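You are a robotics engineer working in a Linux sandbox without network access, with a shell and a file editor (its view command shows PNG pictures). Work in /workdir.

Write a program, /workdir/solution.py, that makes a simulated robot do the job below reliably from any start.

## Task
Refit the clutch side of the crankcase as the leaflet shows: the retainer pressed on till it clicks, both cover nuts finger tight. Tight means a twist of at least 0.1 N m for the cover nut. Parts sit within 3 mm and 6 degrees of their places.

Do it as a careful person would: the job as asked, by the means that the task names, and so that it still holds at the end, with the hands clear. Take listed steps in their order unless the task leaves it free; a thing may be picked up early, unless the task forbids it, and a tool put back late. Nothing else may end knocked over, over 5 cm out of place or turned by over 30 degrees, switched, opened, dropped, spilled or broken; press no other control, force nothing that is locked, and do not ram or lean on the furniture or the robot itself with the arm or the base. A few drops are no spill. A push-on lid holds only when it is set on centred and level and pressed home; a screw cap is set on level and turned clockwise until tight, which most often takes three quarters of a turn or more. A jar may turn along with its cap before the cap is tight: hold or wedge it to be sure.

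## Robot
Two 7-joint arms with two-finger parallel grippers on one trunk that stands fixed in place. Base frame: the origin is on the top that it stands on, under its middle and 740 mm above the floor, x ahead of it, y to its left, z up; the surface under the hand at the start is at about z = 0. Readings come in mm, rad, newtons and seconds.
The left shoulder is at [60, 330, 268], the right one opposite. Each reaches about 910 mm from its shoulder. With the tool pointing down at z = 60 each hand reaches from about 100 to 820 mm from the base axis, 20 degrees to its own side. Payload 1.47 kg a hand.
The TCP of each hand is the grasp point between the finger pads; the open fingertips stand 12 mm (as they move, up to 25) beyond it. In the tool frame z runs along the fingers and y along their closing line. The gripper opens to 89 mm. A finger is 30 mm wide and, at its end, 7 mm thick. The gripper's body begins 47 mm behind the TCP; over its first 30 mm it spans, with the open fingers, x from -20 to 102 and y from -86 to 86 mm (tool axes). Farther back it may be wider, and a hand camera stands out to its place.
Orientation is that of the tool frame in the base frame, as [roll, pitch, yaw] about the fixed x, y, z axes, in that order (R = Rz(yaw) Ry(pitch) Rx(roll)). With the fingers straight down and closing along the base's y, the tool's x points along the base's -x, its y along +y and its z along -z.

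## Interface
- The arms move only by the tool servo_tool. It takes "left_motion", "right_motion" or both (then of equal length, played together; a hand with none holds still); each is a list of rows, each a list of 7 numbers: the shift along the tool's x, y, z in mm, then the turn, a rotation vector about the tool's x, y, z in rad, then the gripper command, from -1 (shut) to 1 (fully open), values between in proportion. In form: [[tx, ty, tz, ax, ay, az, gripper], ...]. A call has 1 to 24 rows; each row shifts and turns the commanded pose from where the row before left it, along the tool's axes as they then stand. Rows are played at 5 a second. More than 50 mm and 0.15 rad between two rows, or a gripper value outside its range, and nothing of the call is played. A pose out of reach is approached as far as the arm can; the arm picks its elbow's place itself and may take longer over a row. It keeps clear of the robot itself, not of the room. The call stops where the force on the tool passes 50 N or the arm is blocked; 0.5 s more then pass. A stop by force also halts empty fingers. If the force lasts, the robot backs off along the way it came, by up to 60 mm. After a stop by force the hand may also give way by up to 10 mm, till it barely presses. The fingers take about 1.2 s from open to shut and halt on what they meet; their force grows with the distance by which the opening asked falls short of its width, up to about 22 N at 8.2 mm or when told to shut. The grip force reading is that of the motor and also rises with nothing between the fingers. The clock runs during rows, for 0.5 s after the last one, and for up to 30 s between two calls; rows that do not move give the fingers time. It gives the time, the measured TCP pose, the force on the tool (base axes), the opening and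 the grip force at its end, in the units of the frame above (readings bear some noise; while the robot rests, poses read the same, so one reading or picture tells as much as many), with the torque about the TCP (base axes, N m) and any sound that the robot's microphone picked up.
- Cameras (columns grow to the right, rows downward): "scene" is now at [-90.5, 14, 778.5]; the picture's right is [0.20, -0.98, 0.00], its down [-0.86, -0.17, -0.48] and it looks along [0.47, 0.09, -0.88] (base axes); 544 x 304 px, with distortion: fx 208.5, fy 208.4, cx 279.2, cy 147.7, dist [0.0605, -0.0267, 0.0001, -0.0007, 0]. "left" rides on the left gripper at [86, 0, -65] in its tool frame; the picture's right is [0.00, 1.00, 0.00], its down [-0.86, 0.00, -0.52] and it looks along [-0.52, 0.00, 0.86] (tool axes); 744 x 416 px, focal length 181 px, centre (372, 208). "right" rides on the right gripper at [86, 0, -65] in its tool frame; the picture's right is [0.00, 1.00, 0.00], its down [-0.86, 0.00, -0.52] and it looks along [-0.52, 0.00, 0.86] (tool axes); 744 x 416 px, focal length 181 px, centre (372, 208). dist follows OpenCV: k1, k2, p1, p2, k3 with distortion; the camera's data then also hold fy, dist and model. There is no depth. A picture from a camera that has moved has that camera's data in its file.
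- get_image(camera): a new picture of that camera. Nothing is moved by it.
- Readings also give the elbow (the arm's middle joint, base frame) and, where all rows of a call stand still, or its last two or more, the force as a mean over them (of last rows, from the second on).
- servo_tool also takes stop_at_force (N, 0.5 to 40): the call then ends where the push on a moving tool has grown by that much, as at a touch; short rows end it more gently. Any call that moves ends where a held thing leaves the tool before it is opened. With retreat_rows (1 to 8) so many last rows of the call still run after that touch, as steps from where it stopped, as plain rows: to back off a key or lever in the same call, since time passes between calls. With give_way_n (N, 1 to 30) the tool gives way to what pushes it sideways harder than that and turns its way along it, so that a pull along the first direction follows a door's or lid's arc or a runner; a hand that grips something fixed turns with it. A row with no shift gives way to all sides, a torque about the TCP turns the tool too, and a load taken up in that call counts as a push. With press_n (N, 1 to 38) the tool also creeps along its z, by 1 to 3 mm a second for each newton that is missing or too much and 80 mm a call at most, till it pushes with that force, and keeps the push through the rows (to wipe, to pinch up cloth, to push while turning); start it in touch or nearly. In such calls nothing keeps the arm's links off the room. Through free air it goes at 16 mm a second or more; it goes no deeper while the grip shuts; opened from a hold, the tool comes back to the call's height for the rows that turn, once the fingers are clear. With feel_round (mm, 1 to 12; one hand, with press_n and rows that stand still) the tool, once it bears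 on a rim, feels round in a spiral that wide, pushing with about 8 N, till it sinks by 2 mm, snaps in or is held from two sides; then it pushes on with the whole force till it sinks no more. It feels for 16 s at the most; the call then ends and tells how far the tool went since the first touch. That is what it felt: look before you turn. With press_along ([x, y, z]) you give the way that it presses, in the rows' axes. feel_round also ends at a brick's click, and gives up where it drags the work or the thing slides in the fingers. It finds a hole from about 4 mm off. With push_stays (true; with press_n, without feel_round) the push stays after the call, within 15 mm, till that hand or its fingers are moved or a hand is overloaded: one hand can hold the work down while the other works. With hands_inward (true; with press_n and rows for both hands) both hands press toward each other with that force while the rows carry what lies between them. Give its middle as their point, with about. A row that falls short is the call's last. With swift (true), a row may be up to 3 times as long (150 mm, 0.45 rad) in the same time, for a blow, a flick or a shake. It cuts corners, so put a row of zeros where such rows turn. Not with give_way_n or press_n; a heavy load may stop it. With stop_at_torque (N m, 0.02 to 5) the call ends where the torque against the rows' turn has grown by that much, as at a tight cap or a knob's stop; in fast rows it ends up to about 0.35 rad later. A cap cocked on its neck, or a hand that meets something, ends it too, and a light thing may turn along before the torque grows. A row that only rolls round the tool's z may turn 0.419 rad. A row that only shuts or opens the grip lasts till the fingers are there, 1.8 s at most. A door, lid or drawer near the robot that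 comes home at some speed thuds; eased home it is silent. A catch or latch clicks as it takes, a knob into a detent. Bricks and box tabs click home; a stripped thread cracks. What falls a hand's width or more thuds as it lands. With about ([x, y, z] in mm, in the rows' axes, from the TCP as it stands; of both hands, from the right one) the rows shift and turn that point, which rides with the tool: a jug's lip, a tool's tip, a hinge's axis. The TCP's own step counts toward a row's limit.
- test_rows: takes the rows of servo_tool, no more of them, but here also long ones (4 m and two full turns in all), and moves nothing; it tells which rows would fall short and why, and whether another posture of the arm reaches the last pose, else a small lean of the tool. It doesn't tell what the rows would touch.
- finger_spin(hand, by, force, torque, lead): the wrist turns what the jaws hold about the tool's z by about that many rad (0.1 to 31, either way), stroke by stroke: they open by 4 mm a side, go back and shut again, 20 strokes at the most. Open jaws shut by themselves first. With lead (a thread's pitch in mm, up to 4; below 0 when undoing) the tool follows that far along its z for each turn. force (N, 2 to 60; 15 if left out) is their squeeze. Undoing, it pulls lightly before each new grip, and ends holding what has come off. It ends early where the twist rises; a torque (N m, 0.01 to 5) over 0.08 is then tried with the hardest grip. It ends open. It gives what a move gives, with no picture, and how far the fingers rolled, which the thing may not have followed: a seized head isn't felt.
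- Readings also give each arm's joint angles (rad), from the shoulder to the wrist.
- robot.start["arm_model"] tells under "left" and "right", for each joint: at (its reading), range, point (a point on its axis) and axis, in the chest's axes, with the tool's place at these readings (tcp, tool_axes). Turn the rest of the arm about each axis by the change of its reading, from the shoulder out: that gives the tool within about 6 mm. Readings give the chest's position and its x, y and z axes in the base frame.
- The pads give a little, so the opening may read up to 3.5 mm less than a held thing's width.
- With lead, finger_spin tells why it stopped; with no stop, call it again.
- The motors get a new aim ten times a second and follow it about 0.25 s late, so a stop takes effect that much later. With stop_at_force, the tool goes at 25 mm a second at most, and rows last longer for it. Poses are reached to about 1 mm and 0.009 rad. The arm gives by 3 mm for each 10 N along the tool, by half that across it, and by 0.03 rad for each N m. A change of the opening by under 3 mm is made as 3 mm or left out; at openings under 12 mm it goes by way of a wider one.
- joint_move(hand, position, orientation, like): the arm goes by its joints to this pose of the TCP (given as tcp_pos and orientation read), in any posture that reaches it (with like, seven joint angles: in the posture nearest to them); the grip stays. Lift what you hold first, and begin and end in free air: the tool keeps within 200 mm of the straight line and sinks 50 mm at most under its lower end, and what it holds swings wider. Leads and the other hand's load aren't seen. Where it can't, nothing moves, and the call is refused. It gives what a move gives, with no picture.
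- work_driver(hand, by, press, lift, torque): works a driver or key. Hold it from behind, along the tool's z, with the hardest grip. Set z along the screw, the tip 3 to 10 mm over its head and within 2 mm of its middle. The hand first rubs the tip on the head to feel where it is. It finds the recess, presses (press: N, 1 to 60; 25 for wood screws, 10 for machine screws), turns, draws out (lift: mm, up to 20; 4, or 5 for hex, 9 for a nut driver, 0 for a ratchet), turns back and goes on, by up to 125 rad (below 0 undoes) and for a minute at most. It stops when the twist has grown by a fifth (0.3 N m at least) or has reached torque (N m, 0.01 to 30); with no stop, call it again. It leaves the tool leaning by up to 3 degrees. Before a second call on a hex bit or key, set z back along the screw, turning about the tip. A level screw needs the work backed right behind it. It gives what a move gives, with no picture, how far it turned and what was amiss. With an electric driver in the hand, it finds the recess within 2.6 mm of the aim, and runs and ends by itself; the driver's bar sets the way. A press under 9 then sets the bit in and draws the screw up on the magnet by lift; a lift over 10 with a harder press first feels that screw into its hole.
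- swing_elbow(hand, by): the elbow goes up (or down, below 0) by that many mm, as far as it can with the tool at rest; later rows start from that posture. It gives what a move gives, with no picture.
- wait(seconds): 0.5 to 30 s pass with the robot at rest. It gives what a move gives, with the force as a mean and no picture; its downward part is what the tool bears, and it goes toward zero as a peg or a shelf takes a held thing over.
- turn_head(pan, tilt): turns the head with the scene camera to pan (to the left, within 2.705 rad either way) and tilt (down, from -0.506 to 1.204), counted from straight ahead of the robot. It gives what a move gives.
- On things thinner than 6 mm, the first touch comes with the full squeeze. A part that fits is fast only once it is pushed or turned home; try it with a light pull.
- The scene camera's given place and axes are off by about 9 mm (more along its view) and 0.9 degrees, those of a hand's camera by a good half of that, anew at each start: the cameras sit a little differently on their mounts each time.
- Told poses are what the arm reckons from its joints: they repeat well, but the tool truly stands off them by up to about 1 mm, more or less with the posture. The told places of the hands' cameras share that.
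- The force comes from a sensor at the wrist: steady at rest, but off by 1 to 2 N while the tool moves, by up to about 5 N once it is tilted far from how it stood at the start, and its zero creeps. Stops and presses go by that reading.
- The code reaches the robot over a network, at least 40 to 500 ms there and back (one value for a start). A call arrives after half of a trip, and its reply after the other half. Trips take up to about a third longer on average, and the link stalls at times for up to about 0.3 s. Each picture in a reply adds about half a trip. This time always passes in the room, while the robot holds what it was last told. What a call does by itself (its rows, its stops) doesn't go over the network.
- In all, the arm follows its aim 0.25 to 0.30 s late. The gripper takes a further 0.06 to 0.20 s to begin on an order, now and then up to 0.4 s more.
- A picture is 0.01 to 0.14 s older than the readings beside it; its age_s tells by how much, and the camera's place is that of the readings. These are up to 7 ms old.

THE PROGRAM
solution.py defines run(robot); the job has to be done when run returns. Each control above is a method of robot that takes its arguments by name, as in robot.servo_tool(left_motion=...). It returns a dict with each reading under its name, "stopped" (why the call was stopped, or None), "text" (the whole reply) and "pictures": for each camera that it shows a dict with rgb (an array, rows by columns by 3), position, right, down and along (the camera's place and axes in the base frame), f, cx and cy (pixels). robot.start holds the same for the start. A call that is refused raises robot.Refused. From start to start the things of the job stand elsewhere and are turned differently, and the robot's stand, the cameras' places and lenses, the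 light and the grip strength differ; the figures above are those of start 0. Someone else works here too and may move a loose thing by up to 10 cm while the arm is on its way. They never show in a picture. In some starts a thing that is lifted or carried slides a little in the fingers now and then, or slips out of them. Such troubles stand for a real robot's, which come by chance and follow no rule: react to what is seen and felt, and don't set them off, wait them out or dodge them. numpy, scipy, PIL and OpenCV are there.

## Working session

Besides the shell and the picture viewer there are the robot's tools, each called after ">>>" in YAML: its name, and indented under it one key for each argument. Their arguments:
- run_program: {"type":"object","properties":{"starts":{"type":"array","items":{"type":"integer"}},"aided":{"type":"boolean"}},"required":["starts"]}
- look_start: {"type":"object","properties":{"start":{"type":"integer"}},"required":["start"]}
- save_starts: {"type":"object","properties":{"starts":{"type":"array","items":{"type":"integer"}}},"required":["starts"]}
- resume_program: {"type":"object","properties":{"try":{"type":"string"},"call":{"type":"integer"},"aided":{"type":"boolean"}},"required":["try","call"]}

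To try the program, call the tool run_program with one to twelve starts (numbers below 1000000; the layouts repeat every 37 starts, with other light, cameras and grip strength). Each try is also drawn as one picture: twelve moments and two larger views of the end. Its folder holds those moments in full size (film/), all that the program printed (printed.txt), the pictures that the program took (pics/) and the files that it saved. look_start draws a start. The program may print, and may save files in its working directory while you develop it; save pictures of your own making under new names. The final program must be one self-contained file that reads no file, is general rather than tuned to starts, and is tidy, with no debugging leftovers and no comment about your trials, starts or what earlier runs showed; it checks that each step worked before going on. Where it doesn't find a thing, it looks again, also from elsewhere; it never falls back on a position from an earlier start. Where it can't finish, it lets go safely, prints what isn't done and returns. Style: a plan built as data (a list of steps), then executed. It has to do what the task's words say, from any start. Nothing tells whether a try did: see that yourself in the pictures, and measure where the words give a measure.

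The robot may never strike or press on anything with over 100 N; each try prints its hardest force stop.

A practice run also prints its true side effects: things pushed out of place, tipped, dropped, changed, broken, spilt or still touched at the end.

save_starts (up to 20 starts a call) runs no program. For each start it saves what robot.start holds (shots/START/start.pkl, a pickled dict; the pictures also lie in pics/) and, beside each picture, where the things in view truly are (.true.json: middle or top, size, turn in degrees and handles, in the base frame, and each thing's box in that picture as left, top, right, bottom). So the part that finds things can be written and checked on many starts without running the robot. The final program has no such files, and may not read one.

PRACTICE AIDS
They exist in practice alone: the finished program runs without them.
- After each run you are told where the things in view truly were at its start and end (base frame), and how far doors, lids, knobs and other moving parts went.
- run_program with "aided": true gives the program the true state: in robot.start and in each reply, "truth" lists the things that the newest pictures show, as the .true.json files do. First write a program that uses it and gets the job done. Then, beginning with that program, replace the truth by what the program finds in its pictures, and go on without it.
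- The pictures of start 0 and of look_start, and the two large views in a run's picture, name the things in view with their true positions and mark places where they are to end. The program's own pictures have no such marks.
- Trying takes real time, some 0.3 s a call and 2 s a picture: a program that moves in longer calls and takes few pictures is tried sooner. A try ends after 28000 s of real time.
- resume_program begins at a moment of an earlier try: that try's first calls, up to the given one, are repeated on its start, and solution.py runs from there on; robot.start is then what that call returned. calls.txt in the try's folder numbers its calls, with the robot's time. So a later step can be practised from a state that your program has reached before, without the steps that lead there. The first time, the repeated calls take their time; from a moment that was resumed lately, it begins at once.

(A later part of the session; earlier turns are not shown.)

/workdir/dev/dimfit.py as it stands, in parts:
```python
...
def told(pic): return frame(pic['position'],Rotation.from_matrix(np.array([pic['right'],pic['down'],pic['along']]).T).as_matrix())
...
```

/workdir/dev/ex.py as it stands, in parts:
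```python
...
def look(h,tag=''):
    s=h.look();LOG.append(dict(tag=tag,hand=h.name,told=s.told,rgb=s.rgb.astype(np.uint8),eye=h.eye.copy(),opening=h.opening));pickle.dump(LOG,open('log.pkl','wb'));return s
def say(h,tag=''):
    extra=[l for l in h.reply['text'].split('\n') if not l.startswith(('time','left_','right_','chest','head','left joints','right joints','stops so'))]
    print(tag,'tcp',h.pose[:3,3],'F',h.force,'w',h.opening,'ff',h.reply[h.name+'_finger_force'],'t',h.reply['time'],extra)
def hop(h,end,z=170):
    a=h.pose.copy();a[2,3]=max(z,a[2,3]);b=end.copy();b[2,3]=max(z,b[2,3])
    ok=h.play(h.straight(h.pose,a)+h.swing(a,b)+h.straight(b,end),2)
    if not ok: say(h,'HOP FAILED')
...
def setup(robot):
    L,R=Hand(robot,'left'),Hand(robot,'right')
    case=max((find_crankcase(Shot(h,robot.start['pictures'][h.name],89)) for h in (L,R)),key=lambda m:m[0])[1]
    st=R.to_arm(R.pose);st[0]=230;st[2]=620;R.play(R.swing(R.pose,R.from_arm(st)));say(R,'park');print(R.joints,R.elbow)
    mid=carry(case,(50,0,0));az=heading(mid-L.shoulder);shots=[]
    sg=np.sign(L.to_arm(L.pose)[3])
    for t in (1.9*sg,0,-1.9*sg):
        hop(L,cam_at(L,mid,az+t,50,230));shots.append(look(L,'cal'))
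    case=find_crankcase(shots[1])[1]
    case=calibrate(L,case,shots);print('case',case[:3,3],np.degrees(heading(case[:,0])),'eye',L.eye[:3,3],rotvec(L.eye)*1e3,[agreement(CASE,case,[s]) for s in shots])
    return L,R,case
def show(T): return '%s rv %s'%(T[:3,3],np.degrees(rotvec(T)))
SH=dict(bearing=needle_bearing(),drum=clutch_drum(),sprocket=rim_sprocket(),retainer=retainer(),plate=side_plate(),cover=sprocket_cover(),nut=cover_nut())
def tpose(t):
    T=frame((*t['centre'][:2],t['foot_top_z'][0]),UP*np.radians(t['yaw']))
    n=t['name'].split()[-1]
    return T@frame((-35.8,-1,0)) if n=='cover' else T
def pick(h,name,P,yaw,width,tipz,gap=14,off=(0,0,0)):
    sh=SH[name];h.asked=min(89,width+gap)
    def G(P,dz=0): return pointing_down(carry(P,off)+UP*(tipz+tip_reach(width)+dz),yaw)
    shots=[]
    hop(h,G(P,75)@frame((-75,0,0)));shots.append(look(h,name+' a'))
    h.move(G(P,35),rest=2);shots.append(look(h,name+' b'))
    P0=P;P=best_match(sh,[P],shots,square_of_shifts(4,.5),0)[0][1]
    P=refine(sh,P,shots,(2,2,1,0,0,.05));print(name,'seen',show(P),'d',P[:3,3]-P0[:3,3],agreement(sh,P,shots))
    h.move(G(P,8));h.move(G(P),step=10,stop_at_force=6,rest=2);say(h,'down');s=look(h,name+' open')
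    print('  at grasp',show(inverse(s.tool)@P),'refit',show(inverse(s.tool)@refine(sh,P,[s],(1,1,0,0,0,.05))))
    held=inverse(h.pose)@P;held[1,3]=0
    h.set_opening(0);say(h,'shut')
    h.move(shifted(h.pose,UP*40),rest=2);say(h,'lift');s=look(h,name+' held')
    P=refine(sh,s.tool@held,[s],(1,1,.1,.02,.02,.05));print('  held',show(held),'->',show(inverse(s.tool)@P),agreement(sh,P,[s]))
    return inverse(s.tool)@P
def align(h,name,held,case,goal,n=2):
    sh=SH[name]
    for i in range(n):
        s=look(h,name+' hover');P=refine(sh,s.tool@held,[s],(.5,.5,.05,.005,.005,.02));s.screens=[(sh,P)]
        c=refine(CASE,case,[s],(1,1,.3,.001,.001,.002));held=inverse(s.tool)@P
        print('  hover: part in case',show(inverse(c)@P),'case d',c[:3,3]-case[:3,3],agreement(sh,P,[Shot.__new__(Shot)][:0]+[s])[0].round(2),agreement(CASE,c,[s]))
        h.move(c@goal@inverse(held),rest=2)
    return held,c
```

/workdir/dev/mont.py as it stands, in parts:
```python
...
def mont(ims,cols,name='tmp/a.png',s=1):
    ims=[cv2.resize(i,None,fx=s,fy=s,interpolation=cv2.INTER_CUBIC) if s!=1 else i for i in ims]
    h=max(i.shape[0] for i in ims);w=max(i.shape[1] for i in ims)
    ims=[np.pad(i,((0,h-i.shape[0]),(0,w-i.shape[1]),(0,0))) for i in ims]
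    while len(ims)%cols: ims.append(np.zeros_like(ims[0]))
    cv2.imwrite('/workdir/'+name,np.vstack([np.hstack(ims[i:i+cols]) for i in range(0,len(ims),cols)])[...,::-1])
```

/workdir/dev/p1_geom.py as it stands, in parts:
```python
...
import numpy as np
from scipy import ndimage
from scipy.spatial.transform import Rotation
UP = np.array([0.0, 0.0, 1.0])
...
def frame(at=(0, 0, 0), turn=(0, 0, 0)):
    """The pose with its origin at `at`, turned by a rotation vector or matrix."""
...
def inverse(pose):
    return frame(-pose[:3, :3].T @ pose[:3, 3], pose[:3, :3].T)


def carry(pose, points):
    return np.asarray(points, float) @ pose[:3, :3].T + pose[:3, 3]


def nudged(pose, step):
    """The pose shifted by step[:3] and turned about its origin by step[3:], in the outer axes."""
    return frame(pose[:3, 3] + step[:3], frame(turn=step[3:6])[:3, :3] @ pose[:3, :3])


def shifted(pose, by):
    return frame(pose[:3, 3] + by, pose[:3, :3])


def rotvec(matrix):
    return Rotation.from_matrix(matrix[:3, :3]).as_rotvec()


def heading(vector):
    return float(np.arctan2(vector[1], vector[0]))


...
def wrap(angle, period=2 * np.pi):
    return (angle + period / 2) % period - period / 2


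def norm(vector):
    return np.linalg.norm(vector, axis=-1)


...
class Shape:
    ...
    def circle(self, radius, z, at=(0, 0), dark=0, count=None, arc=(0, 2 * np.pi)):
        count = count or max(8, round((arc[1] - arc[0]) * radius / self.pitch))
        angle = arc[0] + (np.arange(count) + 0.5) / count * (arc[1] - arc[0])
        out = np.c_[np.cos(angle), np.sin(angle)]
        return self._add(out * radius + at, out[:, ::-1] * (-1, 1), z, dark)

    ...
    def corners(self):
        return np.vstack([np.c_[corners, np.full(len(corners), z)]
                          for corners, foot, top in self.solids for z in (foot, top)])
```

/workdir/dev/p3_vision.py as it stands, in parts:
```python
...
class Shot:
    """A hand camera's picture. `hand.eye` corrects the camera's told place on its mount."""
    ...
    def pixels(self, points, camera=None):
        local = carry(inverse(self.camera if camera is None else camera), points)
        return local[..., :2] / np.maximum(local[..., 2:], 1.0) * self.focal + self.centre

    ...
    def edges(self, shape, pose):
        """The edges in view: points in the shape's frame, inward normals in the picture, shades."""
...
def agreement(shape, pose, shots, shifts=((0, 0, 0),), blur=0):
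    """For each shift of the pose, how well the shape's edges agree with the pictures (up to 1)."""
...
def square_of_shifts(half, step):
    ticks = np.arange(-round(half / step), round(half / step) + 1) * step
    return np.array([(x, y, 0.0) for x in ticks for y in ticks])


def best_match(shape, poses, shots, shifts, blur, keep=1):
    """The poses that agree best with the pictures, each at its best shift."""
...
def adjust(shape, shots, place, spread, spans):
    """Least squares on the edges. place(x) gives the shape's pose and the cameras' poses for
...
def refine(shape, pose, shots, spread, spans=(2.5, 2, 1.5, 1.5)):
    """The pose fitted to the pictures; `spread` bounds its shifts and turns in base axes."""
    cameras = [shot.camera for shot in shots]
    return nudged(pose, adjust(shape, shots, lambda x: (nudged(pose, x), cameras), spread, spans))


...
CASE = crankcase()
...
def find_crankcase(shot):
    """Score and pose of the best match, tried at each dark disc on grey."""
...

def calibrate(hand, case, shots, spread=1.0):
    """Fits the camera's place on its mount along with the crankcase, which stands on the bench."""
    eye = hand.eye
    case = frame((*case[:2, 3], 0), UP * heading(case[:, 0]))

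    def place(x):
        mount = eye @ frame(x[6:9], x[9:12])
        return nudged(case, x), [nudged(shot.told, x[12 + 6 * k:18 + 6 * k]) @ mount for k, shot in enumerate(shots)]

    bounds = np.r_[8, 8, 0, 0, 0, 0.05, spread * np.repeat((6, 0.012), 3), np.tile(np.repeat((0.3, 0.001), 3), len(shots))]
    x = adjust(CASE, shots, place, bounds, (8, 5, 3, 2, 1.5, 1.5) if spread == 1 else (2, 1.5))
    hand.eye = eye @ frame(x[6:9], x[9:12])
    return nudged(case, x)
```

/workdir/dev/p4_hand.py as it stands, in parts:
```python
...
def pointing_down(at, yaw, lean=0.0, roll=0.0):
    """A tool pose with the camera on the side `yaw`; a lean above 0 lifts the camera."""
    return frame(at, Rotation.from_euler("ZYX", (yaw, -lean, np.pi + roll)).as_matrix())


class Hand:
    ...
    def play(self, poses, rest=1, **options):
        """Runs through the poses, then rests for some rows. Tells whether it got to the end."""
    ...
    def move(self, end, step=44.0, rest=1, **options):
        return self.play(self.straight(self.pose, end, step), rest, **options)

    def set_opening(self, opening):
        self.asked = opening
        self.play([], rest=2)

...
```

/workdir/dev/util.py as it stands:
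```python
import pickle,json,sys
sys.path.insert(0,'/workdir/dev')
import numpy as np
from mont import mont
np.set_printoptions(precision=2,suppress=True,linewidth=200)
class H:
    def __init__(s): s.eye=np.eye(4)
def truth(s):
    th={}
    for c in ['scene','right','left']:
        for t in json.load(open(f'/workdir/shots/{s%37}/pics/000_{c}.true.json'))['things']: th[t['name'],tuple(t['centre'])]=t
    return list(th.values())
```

View /workdir/runs/009_start32/film.png

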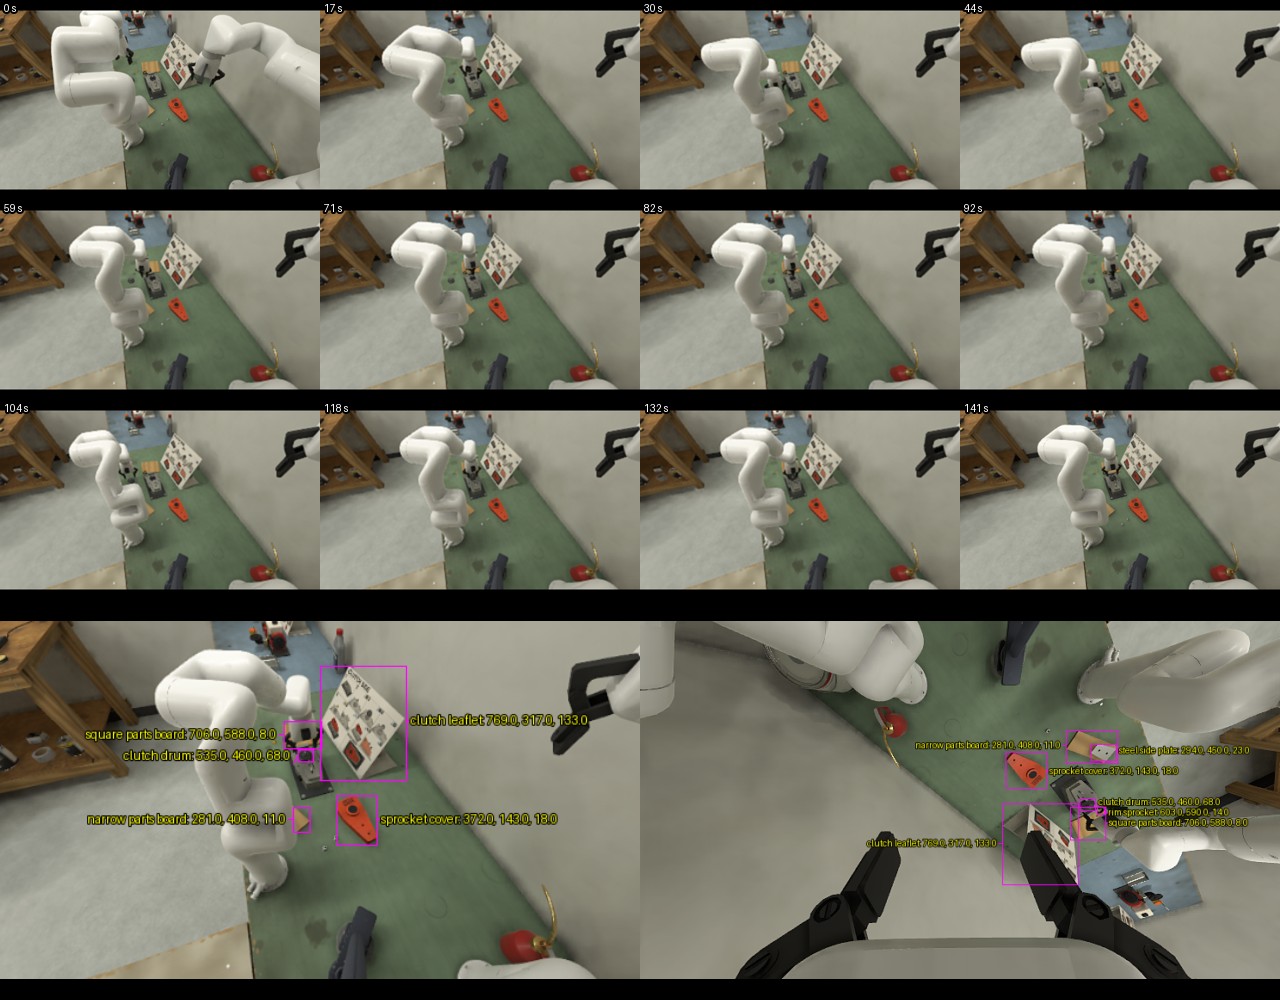

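```bash
cd /workdir; cat dev/mont.py; sed -n 1,200p dev/dimfit.py | grep -n "def overlay" -A18; cat runs/009_start32/calls.txt | cut -c1-200 | sed -n 1,45p
```

```text
import pickle,sys,cv2,numpy as np
def mont(ims,cols,name='tmp/a.png',s=1):
    ims=[cv2.resize(i,None,fx=s,fy=s,interpolation=cv2.INTER_CUBIC) if s!=1 else i for i in ims]
    h=max(i.shape[0] for i in ims);w=max(i.shape[1] for i in ims)
    ims=[np.pad(i,((0,h-i.shape[0]),(0,w-i.shape[1]),(0,0))) for i in ims]
    while len(ims)%cols: ims.append(np.zeros_like(ims[0]))
    cv2.imwrite('/workdir/'+name,np.vstack([np.hstack(ims[i:i+cols]) for i in range(0,len(ims),cols)])[...,::-1])
62:def overlay(pic,T,sh,size=500,pad=8,box=None):
63-    E=sh.seen_from(inverse(T)[:3,3]);uv=proj(T,E[:,:3]);lo=np.maximum(uv.min(0),0)-pad;hi=np.minimum(uv.max(0),(744,416))+pad;c=(lo+hi)/2;s=size/(hi-lo).max()
64-    im=cv2.warpAffine(pic['rgb'],np.array([[s,0,size/2-s*c[0]],[0,s,size/2-s*c[1]]]),(size,size),flags=cv2.INTER_CUBIC)
65-    for p in (uv-c)*s+size/2:
66-        if abs(p).max()<5000: cv2.circle(im,(int(round(p[0])),int(round(p[1]))),1,(255,0,255),-1)
67-    return im
68-S7=pickle.load(open('/workdir/runs/007_start0/shots.pkl','rb'));S5=pickle.load(open('/workdir/runs/005_start0/shots.pkl','rb'))
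69-EYE0=np.array([5.3,-.75,-3.75,.0068,-.0097,.0008])
1 9.4 s servo_tool
2 12.6 s servo_tool
3 12.8 s get_image
4 17.4 s servo_tool
5 17.6 s get_image
6 22.2 s servo_tool
7 22.4 s get_image
8 30.4 s servo_tool
9 31.6 s servo_tool
10 31.8 s get_image
11 35.9 s servo_tool
12 37.7 s servo_tool
13 37.9 s get_image
14 40.9 s servo_tool
15 43.6 s servo_tool
16 43.8 s get_image
17 46.3 s servo_tool
18 48.4 s servo_tool
19 48.6 s get_image
20 51.0 s servo_tool
21 53.1 s servo_tool
22 53.3 s get_image
23 55.8 s servo_tool
24 58.8 s servo_tool
25 59.0 s get_image
26 60.3 s servo_tool
27 60.5 s get_image
28 61.9 s servo_tool
29 63.2 s servo_tool
30 63.4 s get_image
31 65.2 s servo_tool
32 66.5 s servo_tool
33 66.8 s get_image
34 69.5 s servo_tool
35 69.7 s get_image
36 71.2 s servo_tool
37 71.4 s get_image
38 73.0 s servo_tool
39 74.7 s servo_tool
40 76.4 s servo_tool
41 78.2 s servo_tool
42 79.9 s servo_tool
43 81.7 s servo_tool
44 83.4 s servo_tool
45 85.1 s servo_tool
```

```bash
cd /workdir; cat > dev/lg.py <<'E'
import pickle,sys,glob
sys.path.insert(0,'/workdir/dev')
from p3_vision import *
from mont import mont
np.set_printoptions(precision=2,suppress=True,linewidth=200)
class H:
    def __init__(s): s.eye=np.eye(4)
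def mkshot(h,told,rgb,opening):
    return Shot(h,dict(f=181.1,cx=372,cy=208,right=told[:3,0],down=told[:3,1],along=told[:3,2],position=told[:3,3],rgb=rgb),opening)
def load(n):
    d=glob.glob('/workdir/runs/%03d_*'%n)[0];L=pickle.load(open(d+'/log.pkl','rb'));hs=dict(left=H(),right=H());out=[]
    for l in L:
        s=mkshot(hs[l['hand']],l['told'],l['rgb'],l['opening']);s.tag=l['tag'];s.eye0=l['eye'];s.opening=l['opening'];hs[l['hand']].eye=l['eye'];out.append(s)
    return out
def ov(s,items,size=500,pad=8,box=None):
    uvs=[s.pixels(carry(P,s.edges(sh,P)[0])) for sh,P in items]
    uv=uvs[0] if box is None else np.array(box,float).reshape(2,2)
    if len(uv)==0: uv=s.pixels(carry(items[0][1],items[0][0].corners()))
    lo=np.maximum(uv.min(0),0)-pad;hi=np.minimum(uv.max(0),(744,416))+pad;c=(lo+hi)/2;k=size/(hi-lo).max()
    im=cv2.warpAffine(s.rgb.clip(0,255).astype(np.uint8),np.array([[k,0,size/2-k*c[0]],[0,k,size/2-k*c[1]]]),(size,size),flags=cv2.INTER_CUBIC)
    for uv,col in zip(uvs,[(255,0,255),(0,255,255),(255,255,0),(255,0,0),(0,255,0)]*5):
        for p in (uv-c)*k+size/2:
            if abs(p).max()<5000: cv2.circle(im,(int(round(p[0])),int(round(p[1]))),1,col,-1)
    return im
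def show(T): return '%s rv %s'%(T[:3,3],np.degrees(rotvec(T)))
E
cd dev; python - <<'E'
from lg import *
S=load(9);h=S[0].hand
case=frame((532.85,461.16,0),UP*np.radians(-134.95))
ims=[ov(s,[(CASE,case)],420) for s in S[:3]]
h.eye=np.eye(4);case=find_crankcase(S[1])[1];print(show(case))
ims+=[ov(s,[(CASE,case)],420) for s in S[:3]]
mont(ims,3)
E
```

```text
[529.46 460.83  -7.19] rv [  -0.     -0.   -134.99]
```

View /workdir/tmp/a.png

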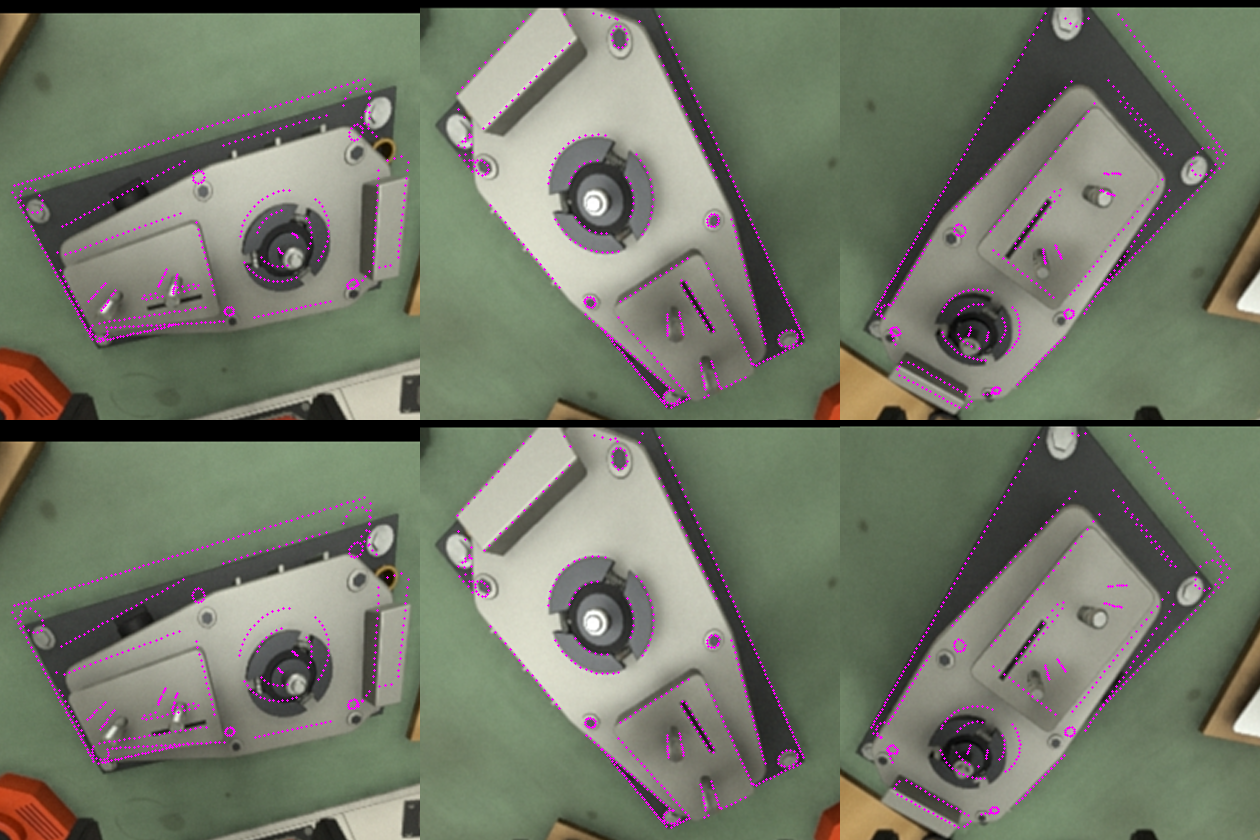

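```bash
cd /workdir; python - <<'E'
p='dev/p3_vision.py';s=open(p).read()
i=s.index('def calibrate(')
s=s[:i]+'''def match_crankcase(shot, near):
    """The crankcase as this one picture has it, looked for around where it is expected."""
    poses = [nudged(near, np.r_[0, 0, z, 0, 0, turn]) for z in (-8, 0, 8) for turn in (-0.025, 0, 0.025)]
    pose = best_match(CASE, poses, [shot], square_of_shifts(27, 1.8), 1.0)[0][1]
    return refine(CASE, pose, [shot], (10, 10, 8, 0.02, 0.02, 0.03), (4, 3, 2, 1.5))


def calibrate(hand, near, shots):
    """Fits the camera's place on its mount along with the crankcase, which stands on the bench."""
    near, corners = frame((*near[:2, 3], 0), UP * heading(near[:, 0])), CASE.corners()
    seen = [shot.pixels(carry(match_crankcase(shot, near), corners)) for shot in shots]
    bounds = np.r_[20, 20, 0, 0, 0, 0.05, np.repeat((6, 0.012), 3)]

    def misses(x):
        case, eye = nudged(near, x * bounds), frame(*(x * bounds)[6:].reshape(2, 3))
        off = [shot.pixels(carry(case, corners), shot.told @ eye) - aim for shot, aim in zip(shots, seen)]
        return np.r_[np.ravel(off) / 2, x]

    rough = optimize.least_squares(misses, np.zeros(12), loss="soft_l1").x * bounds

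    def place(x):
        eye = frame(*(rough + x[:12])[6:].reshape(2, 3))
        return nudged(near, rough + x[:12]), [nudged(shot.told, slack) @ eye
                                              for shot, slack in zip(shots, x[12:].reshape(-1, 6))]

    hand.eye = frame(*rough[6:].reshape(2, 3))
    slack = np.tile(np.repeat((0.3, 0.001), 3), len(shots))
    fine = rough + adjust(CASE, shots, place, np.r_[bounds, slack], (3, 2, 1.5, 1.5))[:12]
    hand.eye = frame(*fine[6:].reshape(2, 3))
    return nudged(near, fine)
'''
open(p,'w').write(s)
p='dev/p1_geom.py';s=open(p).read()
s=s.replace('from scipy import ndimage','from scipy import ndimage, optimize');open(p,'w').write(s)
E
cd dev; python - <<'E'
from lg import *
import time
S=load(9);h=S[0].hand
h.eye=np.eye(4);case=find_crankcase(S[1])[1];print(show(case))
t=time.time();case=calibrate(h,case,S[:3]);print(time.time()-t,show(case),show(h.eye),[agreement(CASE,case,[s]) for s in S[:3]])
for s in S[3:]:
    c=refine(CASE,case,[s],(1,1,1,.001,.001,.002));print(s.tag,(c-case)[:3,3],agreement(CASE,case,[s]),agreement(CASE,c,[s]))
ims=[ov(s,[(CASE,case)],420) for s in S[:3]+S[-3:]]
mont(ims,3)
E
```

```text
[529.46 460.83  -7.19] rv [  -0.     -0.   -134.99]
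1.5642244815826416 [537.08 460.94   0.  ] rv [  -0.     -0.   -134.99] [ 1.98 -1.74 -9.73] rv [ 0.31 -0.12 -0.05] [array([0.68]), array([0.66]), array([0.69])]
fingers [ 0.14 -0.1   0.05] [0.4] [0.4]
fingers [ 0.13 -0.05  0.03] [0.43] [0.43]
fingers [ 0.01 -0.24  0.26] [0.39] [0.42]
fingers [0.07 0.05 0.3 ] [0.39] [0.42]
fingers [-0.05  0.03  0.26] [0.42] [0.43]
bearing a [ 0.17 -0.18  0.01] [0.46] [0.48]
bearing b [ 0.1  -0.22 -0.02] [0.38] [0.39]
bearing open [-0.15 -0.18  0.18] [0.33] [0.34]
bearing held [-0.08 -0.03 -0.18] [0.47] [0.46]
bearing hover [-0.09  0.18 -0.09] [0.54] [0.52]
bearing hover [-0.17  0.14 -0.14] [0.55] [0.54]
bearing sunk [-0.01 -0.14 -0.26] [0.55] [0.55]
bearing done [ 0.23  0.01 -0.26] [0.52] [0.52]
drum a [ 0.27 -0.47  0.29] [0.4] [0.46]
drum b [ 0.19 -0.04  0.51] [0.24] [0.28]
drum open [-0.42  0.18  0.8 ] [0.13] [0.16]
drum held [0.29 0.41 1.17] [0.21] [0.3]
drum hover [ 0.04 -0.08 -0.04] [0.31] [0.31]
drum hover [-0.09 -0.04  0.08] [0.32] [0.32]
drum sunk [-0.26 -0.1  -0.08] [0.29] [0.29]
drum done [ 0.16 -0.14 -0.17] [0.41] [0.42]
```

```bash
cd /workdir/dev; python - <<'E'
from util import *
from p1_geom import *
C=pickle.load(open('../tmp/cases.pkl','rb'))
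print(type(C), C[0] if not isinstance(C,dict) else C[0])
for s in range(37):
    c=C[s]; c=c[1] if isinstance(c,tuple) else c
    out=[]
    for t in truth(s):
        n=t['name'].split()[-1]
        if n in('board','leaflet'): continue
        p=np.array(t['centre']);q=carry(inverse(c),p)
        out.append('%s(%d,%d|%d%s%s)'%(n[:3],q[0],q[1],norm(p[:2]-(60,330 if s!=26 else -330)),' z%d'%t['foot_top_z'][0] if t['foot_top_z'][0]>1 else '',' T%d'%t['tilt'] if t.get('tilt') else ''))
    print(s,' '.join(sorted(out)))
E
```

```text
<class 'dict'> [[ -0.71   0.7    0.   397.61]
 [ -0.7   -0.71   0.   317.25]
 [  0.     0.     1.    -4.9 ]
 [  0.     0.     0.     1.  ]]
0 bea(123,-141|150) cov(262,128|376) dru(6,-200|229) nut(27,-140|229) nut(477,103|429) pla(271,-35|215 z22) ret(-301,-1|585 z10) spr(-46,133|471)
1 bea(-63,-109|509) cov(372,210|463) dru(-280,95|786 T16) nut(157,141|474) nut(77,-128|369) pla(210,-148|238 z22) ret(-74,160|647) spr(-285,-148|719)
2 bea(104,87|370) cov(344,97|348) dru(-382,-85|671) nut(182,-125|146) nut(194,128|379) pla(310,-44|202 z22) ret(23,-139|267) spr(-34,-133|323)
3 bea(-337,-86|422 T90) cov(354,228|507) dru(-334,81|489 T11) nut(167,189|394) nut(260,-236|193) pla(268,-25|258 z22) ret(-179,140|417) spr(-64,173|390)
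4 bea(-187,104|544 z10) cov(449,112|410) dru(-362,-75|619) nut(165,114|359) pla(280,-98|146 z22) ret(12,128|429) spr(-24,-144|276)
5 cov(323,106|355) dru(-11,118|504) nut(120,102|410) nut(134,-84|259 T40) pla(283,-38|215 z22) ret(-220,184|704) spr(-281,13|669 z10)
6 bea(85,-120|270) cov(376,160|407) dru(-3,-190|333) nut(431,-138|149) nut(461,-74|217) pla(254,-119|143 z22) ret(-33,127|517) spr(-293,-87|638 T34)
7 bea(139,61|363 z8) cov(374,171|417) dru(-265,-19|641 T16) nut(158,-113|220) nut(178,135|411) pla(314,-28|217 z22) ret(-128,-143|475 z10) spr(86,120|442)
8 bea(-43,-161|277) cov(343,92|352) dru(-285,126|626 z10) nut(348,188|445) pla(263,-52|190 z22) ret(6,197|487) spr(-190,97|533 z10)
9 bea(-182,86|654 z10) cov(441,146|392) dru(6,146|541) nut(311,-133|129) nut(82,180|518) pla(324,-13|235 z22) ret(-285,101|751 z10) spr(93,-163|300)
10 bea(-96,-147|352) cov(413,132|419) dru(-276,-147|528) nut(149,-124|154) pla(310,-7|251 z22) ret(39,131|431) spr(-328,138|689)
11 bea(21,-127|431) cov(461,150|394) dru(24,169|584) nut(361,33|287) nut(425,-109|134) pla(180,-160|270 z22) ret(-174,-190|614) spr(-136,104|671 z10)
12 bea(-270,86|674 z10) cov(298,269|506) dru(-152,-167|479) nut(168,-146|176) nut(195,137|393) pla(297,-76|161 z22) ret(-298,128|719 z10) spr(-57,-125|394)
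13 bea(-344,-102|690) cov(366,28|274) dru(-44,158|550) nut(131,168|457) nut(61,-118|296) pla(295,-113|134 z22) ret(140,59|357 z8) spr(-89,-147|431)
14 bea(-193,150|653) cov(324,188|427) dru(-63,-137|407) nut(124,73|374 z8) nut(379,-25|218) pla(205,-104|184 z22) ret(68,-114|290) spr(-254,181|720)
15 bea(-49,188|522) cov(439,148|447) dru(-207,-172|449 T11) nut(133,-113|169) nut(72,154|435) pla(261,-88|162 z22) ret(17,-118|254) spr(-164,7|475 z10)
16 bea(-69,183|584) cov(365,195|445) dru(45,-105|314) nut(201,190|455) nut(259,114|367) pla(244,-82|184 z22) ret(212,102|368) spr(-242,158|698)
17 bea(-97,199|610) cov(408,77|330) dru(-109,24|508 z8 T2) nut(48,149|478) nut(74,-101|286) pla(287,-123|124 z22) ret(-168,129|616) spr(-280,116|701 T22)
18 bea(-208,158|747) cov(303,227|480) dru(-307,112|811) nut(130,-138|310) nut(208,-139|237) pla(263,-29|264 z22) ret(-209,27|688 z10) spr(-171,89|681)
19 bea(111,-122|345) cov(359,120|370) dru(-225,69|731 z10) nut(153,-180|288) nut(234,-231|201) pla(288,-30|258 z22) ret(40,-192|398)
20 bea(-233,24|305 z10) cov(410,143|550) dru(-150,111|334 T11) nut(136,161|392) nut(15,148|347) pla(149,-153|177 z22) ret(-311,147|449) spr(-187,-90|196 T30)
21 bea(-239,-75|690 z10) cov(358,194|439) dru(-88,123|633) nut(162,34|383 z8) nut(373,49|294) pla(222,-147|227 z22) ret(67,-99|389) spr(7,89|536 T14)
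22 bea(84,139|505) cov(316,140|393) dru(-60,-86|504 T9) nut(304,-118|167 T90) nut(374,-10|232) pla(164,-131|276 z22) ret(-19,108|559) spr(-140,98|654 T34)
23 bea(94,139|511) cov(328,95|356) dru(-240,160|785) nut(149,171|503) nut(456,8|255) pla(274,-31|265 z22) ret(-158,157|715) spr(-60,154|634)
24 bea(34,-131|410) cov(430,186|429) dru(-75,124|624) nut(139,139|479) nut(97,129|498) pla(271,-84|223 z22) ret(-171,-48|631 T39) spr(-156,-215|586)
25 bea(90,-73|291) cov(390,224|466) dru(-9,151|518) nut(157,-181|183) nut(261,-102|153) pla(267,6|252 z22) ret(-225,-114|570) spr(-31,-181|368)
26 bea(-4,132|439) cov(347,60|193) dru(-399,23|849) nut(108,94|346) nut(305,145|149) pla(259,-182|452 z22) ret(-269,-48|749 z10) spr(-202,149|631)
27 bea(-17,130|514) cov(379,173|419) dru(-146,78|579) nut(121,-63|279 z8) nut(99,109|424) pla(229,-122|160 z22) ret(19,-126|337) spr(-163,-168|503 T32)
28 bea(-131,111|577) cov(360,175|417) dru(-227,-15|598 z10) nut(0,-84|362) nut(145,120|404) pla(274,-91|157 z22) ret(37,137|475) spr(-144,-61|504 z10)
29 bea(43,-175|298) cov(395,153|410) dru(-49,-213|383) pla(305,-30|223 z22) ret(-196,2|586 z10) spr(-145,-225|477)
30 bea(-65,-280|398) cov(355,107|355) dru(-12,124|505) nut(430,-12|254) nut(56,99|441) pla(245,-111|159 z22) ret(-293,57|694 z10) spr(-206,135|659)
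31 bea(-48,-100|402) cov(314,129|373) dru(97,103|416) nut(172,148|421) pla(252,-117|146 z22) ret(-257,-45|618 z10) spr(1,138|502)
32 bea(-78,-35|546 z8) cov(338,111|363) dru(-85,-183|517) nut(383,8|254) nut(409,-40|201) pla(177,-161|262 z22) ret(-198,-108|641) spr(-140,-44|602 z10)
33 bea(-221,133|668) cov(343,95|344) dru(-196,-236|524) nut(197,-12|270 T101) nut(269,-109|150) pla(280,-17|236 z22) ret(-43,158|550) spr(-150,229|676)
34 bea(-116,1|218) cov(368,197|558) dru(-196,50|301 T13) nut(147,-50|227 z8) pla(264,-109|303 z22) ret(14,-79|125 T35) spr(-265,131|407)
35 bea(-279,255|788) cov(340,95|335) dru(-9,169|534) nut(271,198|443) pla(299,-32|210 z22) ret(-183,189|673) spr(-89,112|550)
36 bea(-29,-171|265) cov(290,112|366) dru(-355,14|636 T11) nut(137,-112|160) pla(273,-31|221 z22) ret(-181,16|483 z10) spr(-179,-174|410)
```

```bash
cd /workdir; python - <<'E'
p='dev/ex.py';s=open(p).read()
s=s.replace("hop(h,G(P,75)@frame((-75,0,0)));","hop(h,G(P,120));")
s=s.replace("case=find_crankcase(shots[1])[1]\n    case=calibrate","case=calibrate")
s=s.replace("agreement(sh,P,[Shot.__new__(Shot)][:0]+[s])[0].round(2)","agreement(sh,P,[s])")
s=s.replace("held=inverse(h.pose)@P;held[1,3]=0","held=inverse(h.pose)@P;held[1,3]-=carry(held,off)[1]")
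s+='''
def tell(robot,name):
    print('TRUTH',[(t['name'],t['centre'],t['yaw'],t['tilt'],t['foot_top_z']) for t in robot.get_image(camera='left')['truth'] if name in t['name']])
def sink(L,held,c,depth,force=4):
    ok=L.move(shifted(L.pose,-UP*depth),step=1.5,stop_at_force=force,rest=2)
    print('    sunk to',show(inverse(c)@L.pose@held),L.force,L.reply['stopped'],L.reply.get('sound'));say(L)
'''
open(p,'w').write(s)
E
cat > solution.py <<'E'
import sys; sys.path.insert(0,'/workdir/dev')
from ex import *
def run(robot):
    L,R,case=setup(robot)
    TT=robot.start['truth']+robot.get_image(camera='left')['truth']
    T={t['name'].split()[-1]:tpose(t) for t in TT}
    cy=heading(case[:,0])
    drum_yaw=0
    for name,w,tipz,z0,depth in [('bearing',16,6,87,24),('drum',60,4,76,24),('sprocket',36,1.5,84,18),('retainer',15,2,88,12)]:
        P=T[name];az=heading(P[:3,3]-L.shoulder)
        held=pick(L,name,P,az,w,tipz)
        G=pointing_down((0,0,0),cy+np.pi);goal=inverse(case)@G@held;yaw=heading(goal[:,0])
        if name=='sprocket': yaw+=wrap(drum_yaw-yaw,np.pi/3)
        goal=frame((0,0,z0),UP*yaw)
        hop(L,case@goal@inverse(held));held,c=align(L,name,held,case,goal)
        sink(L,held,c,depth);look(L,name+' sunk')
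        if name=='retainer':
            for f in (10,20,30):
                L.play([],rest=5,press_n=f);say(L,'press %d'%f);print(show(inverse(c)@L.pose@held))
            look(L,'pressed')
        P=L.pose@held
        L.set_opening(w+14);L.move(shifted(L.pose,UP*35),rest=2);s=look(L,name+' done')
        P=refine(SH[name],P,[s],(1,1,1,.01,.01,.05));print('  placed',show(inverse(case)@P),agreement(SH[name],P,[s]))
        if name=='drum': drum_yaw=heading((inverse(case)@P)[:,0])
        tell(robot,name)
E
```

```text
(no output)
```

>>> run_program:
  starts: [16]
  aided: true

```text
start 16: the program ran to its end; ended at 137 s after 96 calls; force stops 0; side effects: none; picture: runs/010_start16/film.png
truly, at the start (base frame, mm): needle bearing middle [644.0, 302.0, 7.0], turned -69.0 degrees; clutch drum middle [359.0, 427.0, 13.0], turned 20.0 degrees; rim sprocket middle [749.0, 442.0, 4.0], turned -101.0 degrees; steel side plate middle [234.0, 270.0, 23.0], turned -161.0 degrees; sprocket cover middle [344.0, -13.0, 18.0], turned -49.0 degrees; push-on retainer middle [387.0, 161.0, 5.0], turned -5.0 degrees; cover nut middle [457.0, 107.0, 6.0], turned 87.0 degrees; cover nut middle [362.0, 120.0, 6.0], turned -90.0 degrees; square parts board middle [624.0, 528.0, 8.0], turned -135.0 degrees; narrow parts board middle [193.0, 256.0, 11.0], turned -161.0 degrees; clutch leaflet middle [733.0, 175.0, 133.0], turned -136.0 degrees
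truly, at the end (base frame, mm): clutch drum middle [466.0, 390.0, 68.0], turned 57.0 degrees; rim sprocket middle [467.0, 398.0, 82.0], turned -54.0 degrees; steel side plate middle [234.0, 270.0, 23.0], turned -161.0 degrees; sprocket cover middle [344.0, -13.0, 18.0], turned -49.0 degrees; push-on retainer middle [469.0, 404.0, 86.0], turned 30.0 degrees; cover nut middle [457.0, 107.0, 6.0], turned 87.0 degrees; square parts board middle [624.0, 528.0, 8.0], turned -135.0 degrees; narrow parts board middle [193.0, 256.0, 11.0], turned -161.0 degrees; clutch leaflet middle [733.0, 175.0, 133.0], turned -136.0 degrees
 rv [ 0.55  0.28 62.78] case d [-0.09  0.42  0.11] [0.16] [0.34]
    sunk to [-2.17  0.36 85.71] rv [ 0.17  0.24 62.41] [0.2 0.6 1.9] stopped in row 4 (left hand): the force on the tool changed by as much as was asked; the commanded pose now lies on the row's line, as far along as the tool got None
 tcp [466.28 392.38 111.52] F [0.2 0.6 1.9] w 34.8 ff 28.2 t 100.4 ["stopped in row 4 (left hand): the force on the tool changed by as much as was asked; the commanded pose now lies on the row's line, as far along as the tool got"]
  placed [-1.7   0.9  86.07] rv [ 0.14  0.19 62.88] [0.02]
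TRUTH [('rim sprocket', [466.0, 397.0, 82.0], -59.0, 30, [65.0, 98.0]), ('sprocket cover', [344.0, -13.0, 18.0], -49.0, 0, [0.0, 35.0])]
retainer seen [387.74 161.11   0.23] rv [ 0.    0.   -5.15] d [0.74 0.11 0.23] [0.66]
down tcp [387.48 161.09  27.22] F [0.  0.3 0. ] w 28.8 ff 0.1 t 113.2 []
  at grasp [-0.13 -0.39 27.05] rv [-176.57   34.59   -0.32] refit [-0.01 -0.12 27.05] rv [-176.6    34.44   -0.32]
shut tcp [387.6  160.77  27.38] F [0.1 0.4 0.3] w 16.8 ff 28.0 t 115.5 []
lift tcp [387.8  160.57  67.58] F [ 0.1  0.5 -0.1] w 16.8 ff 27.3 t 116.9 []
  held [-0.13  0.   27.05] rv [-176.57   34.59   -0.32] -> [ 0.37 -0.19 27.06] rv [176.58 -34.68   0.37] [0.48]
  hover: part in case [-0.73  1.41 89.52] rv [  -0.19    0.02 -157.8 ] case d [-0.15  0.25  0.08] [0.44] [0.41]
  hover: part in case [-0.75  1.25 89.55] rv [  -0.27    0.3  -157.82] case d [-0.34  0.2   0.16] [0.44] [0.41]
    sunk to [ 0.55 -0.95 89.44] rv [   0.4     0.12 -157.8 ] [ 0.1 -0.1  0.7] stopped in row 3 (left hand): the force on the tool changed by as much as was asked; the commanded pose now lies on the row's line, as far along as the tool got None
 tcp [463.14 389.99 116.66] F [ 0.1 -0.1  0.7] w 16.8 ff 27.7 t 126.5 ["stopped in row 3 (left hand): the force on the tool changed by as much as was asked; the commanded pose now lies on the row's line, as far along as the tool got"]
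press 10 tcp [464.41 390.1  116.93] F [-1.   0.3  8.7] w 16.8 ff 27.4 t 128.7 []
[-0.38 -0.19 89.71] rv [   0.52   -0.08 -157.8 ]
press 20 tcp [465.41 390.3  116.43] F [-3.4 -1.4 17.8] w 16.8 ff 27.8 t 130.6 []
[-1.25  0.46 89.21] rv [   0.49    0.19 -157.92]
press 30 tcp [466.71 390.1  116.33] F [-7.6 -2.  29.5] w 16.8 ff 27.4 t 132.3 []
[-2.17  1.51 89.11] rv [   0.1     0.27 -158.03]
  placed [-1.87  0.81 89.32] rv [   0.03    0.26 -157.97] [-0.07]
TRUTH [('push-on retainer', [469.0, 404.0, 86.0], 30.0, 67, [70.0, 103.0])]
```

```bash
cd /workdir; cut -c1-230 runs/010_start16/printed.txt | head -36; cd dev; python - <<'E'
from lg import *
S=load(10);print([(i,s.tag) for i,s in enumerate(S)])
ims=[]
for s in S[3:]:
    if s.tag.split()[0] in('bearing','drum','sprocket') and s.tag.split()[1] in ('held','hover','sunk','done'):
        im=s.rgb.astype(np.uint8)[170:370,272:472].copy();im=cv2.resize(im,None,fx=1.5,fy=1.5,interpolation=cv2.INTER_CUBIC);cv2.putText(im,s.tag,(3,12),0,.45,(255,255,0));ims.append(im)
mont(ims,5)
E
```

```text
park tcp [ 214.2 -159.3  619.4] F [ 0.2 -0.1  0. ] w 88.8 ff 0.1 t 8.3 []
[ 0.7  -0.27  0.08  1.03  0.03  2.38 -2.35] [  36.1 -344.   564. ]
case [464.62 389.92   0.  ] -135.199053963738 eye [-5.09 -7.5  -4.39] [2.42 0.8  7.25] [array([0.64]), array([0.63]), array([0.65])]
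bearing seen [643.72 302.02  -0.72] rv [  0.     0.   -68.88] d [-0.28  0.02 -0.72] [0.56]
down tcp [643.96 302.01  30.65] F [0.1 0.3 0. ] w 29.6 ff 0.0 t 34.2 []
  at grasp [ 0.11 -0.32 30.77] rv [-150.63  -97.76    0.  ] refit [ 0.44 -0.64 30.76] rv [-150.61  -97.79    0.  ]
shut tcp [643.63 302.3   30.25] F [0.  0.5 0.4] w 14.8 ff 28.5 t 36.5 []
lift tcp [643.63 302.3   70.15] F [ 0.   0.4 -0.2] w 14.8 ff 27.7 t 37.9 []
  held [ 0.11  0.   30.77] rv [-150.63  -97.76    0.  ] -> [ 0.05 -0.4  30.77] rv [-150.95  -97.91   -0.63] [0.45]
  hover: part in case [-0.57  0.16 86.6 ] rv [  0.06  -0.19 113.85] case d [-0.07  0.24  0.16] [0.45] [0.47]
  hover: part in case [-0.55  0.28 86.38] rv [  0.05  -0.16 114.39] case d [-0.3   0.34 -0.02] [0.44] [0.47]
    sunk to [-0.01 -0.16 66.28] rv [  0.06  -0.09 113.83] [0.  0.3 0.6] stopped in row 18 (left hand): the force on the tool changed by as much as was asked; the commanded pose now lies on the row's line, as far along as the tool 
 tcp [464.1  389.94  97.03] F [0.  0.3 0.6] w 14.8 ff 27.8 t 49.9 ["stopped in row 18 (left hand): the force on the tool changed by as much as was asked; the commanded pose now lies on the row's line, as far along as the tool got"
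  placed [ 0.33 -1.27 66.5 ] rv [  0.21  -0.24 113.85] [0.36]
TRUTH [('needle bearing', [465.0, 390.0, 74.0], -22.0, 0, [67.0, 81.0])]
drum seen [358.25 426.8   -0.59] rv [ 0.    0.   19.94] d [-0.75 -0.2  -0.59] [0.61]
down tcp [357.21 426.7   29.53] F [-0.4  0.7  1. ] w 73.2 ff 0.0 t 61.5 ["stopped in row 2 (left hand): the force on the tool changed by as much as was asked; the commanded pose now lies on the row's line, as far along as the tool
  at grasp [ 0.61 -0.43 29.72] rv [-179.85    2.87   -0.18] refit [ 1.12 -0.12 29.72] rv [-179.85    2.93   -0.18]
shut tcp [357.83 426.35  29.53] F [0.8 0.3 0.1] w 60.0 ff 27.0 t 64.2 []
lift tcp [357.73 426.25  69.13] F [ 0.1  0.2 -0.7] w 60.0 ff 27.2 t 65.6 []
  held [ 0.61  0.   29.72] rv [-179.85    2.87   -0.18] -> [ 1.55 -0.22 29.81] rv [-179.69    3.25    1.  ] [0.59]
  hover: part in case [-0.35  0.35 75.4 ] rv [   0.01   -0.26 -177.77] case d [-0.08  0.33  0.19] [0.47] [0.36]
  hover: part in case [-0.4   0.39 75.78] rv [  -0.12   -0.29 -177.77] case d [-0.04  0.26  0.21] [0.47] [0.37]
    sunk to [-0.23 -0.09 68.57] rv [  -0.04   -0.05 -178.07] [ 0.2  0.2 -0.7] stopped in row 9 (left hand): the force on the tool changed by as much as was asked; the commanded pose now lies on the row's line, as far along as the 
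 tcp [463.77 389.27  98.63] F [ 0.2  0.2 -0.7] w 59.6 ff 26.9 t 75.1 ["stopped in row 9 (left hand): the force on the tool changed by as much as was asked; the commanded pose now lies on the row's line, as far along as the tool go
  placed [-0.97  0.36 68.3 ] rv [  -0.12   -0.62 -177.56] [0.32]
TRUTH [('clutch drum', [466.0, 389.0, 80.0], 51.0, 10, [60.0, 100.0])]
sprocket seen [748.38 441.73  -1.64] rv [  -0.    -0.  -100.6] d [-0.62 -0.27 -1.64] [0.53]
down tcp [748.66 441.92  24.18] F [0.  0.4 0.1] w 50.0 ff 0.1 t 87.6 []
  at grasp [ 0.26 -0.2  25.69] rv [-102.6  -147.59    0.44] refit [-0.45 -0.23 25.7 ] rv [-102.77 -147.47    0.44]
shut tcp [748.63 441.28  24.85] F [-0.5  0.1  2.3] w 35.6 ff 28.0 t 89.8 []
lift tcp [748.13 441.38  63.35] F [ 0.1  0.3 -0.5] w 35.6 ff 27.5 t 91.2 []
  held [ 0.26  0.   25.69] rv [-102.6  -147.59    0.44] -> [ 0.18  0.46 25.71] rv [-102.57 -146.49    0.29] [0.4]
  hover: part in case [-1.16  0.65 88.85] rv [ 0.64 -0.09 61.93] case d [-0.07  0.3   0.  ] [0.2] [0.34]
  hover: part in case [-2.    1.63 87.81] rv [ 0.55  0.28 62.78] case d [-0.09  0.42  0.11] [0.16] [0.34]
    sunk to [-2.17  0.36 85.71] rv [ 0.17  0.24 62.41] [0.2 0.6 1.9] stopped in row 4 (left hand): the force on the tool changed by as much as was asked; the commanded pose now lies on the row's line, as far along as the tool got 
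[(0, 'cal'), (1, 'cal'), (2, 'cal'), (3, 'bearing a'), (4, 'bearing b'), (5, 'bearing open'), (6, 'bearing held'), (7, 'bearing hover'), (8, 'bearing hover'), (9, 'bearing sunk'), (10, 'bearing done'), (11, 'drum a'), (12, 'drum b'), (13, 'drum open'), (14, 'drum held'), (15, 'drum hover'), (16, 'drum hover'), (17, 'drum sunk'), (18, 'drum done'), (19, 'sprocket a'), (20, 'sprocket b'), (21, 'sprocket open'), (22, 'sprocket held'), (23, 'sprocket hover'), (24, 'sprocket hover'), (25, 'sprocket sunk'), (26, 'sprocket done'), (27, 'retainer a'), (28, 'retainer b'), (29, 'retainer open'), (30, 'retainer held'), (31, 'retainer hover'), (32, 'retainer hover'), (33, 'retainer sunk'), (34, 'pressed'), (35, 'retainer done')]
```

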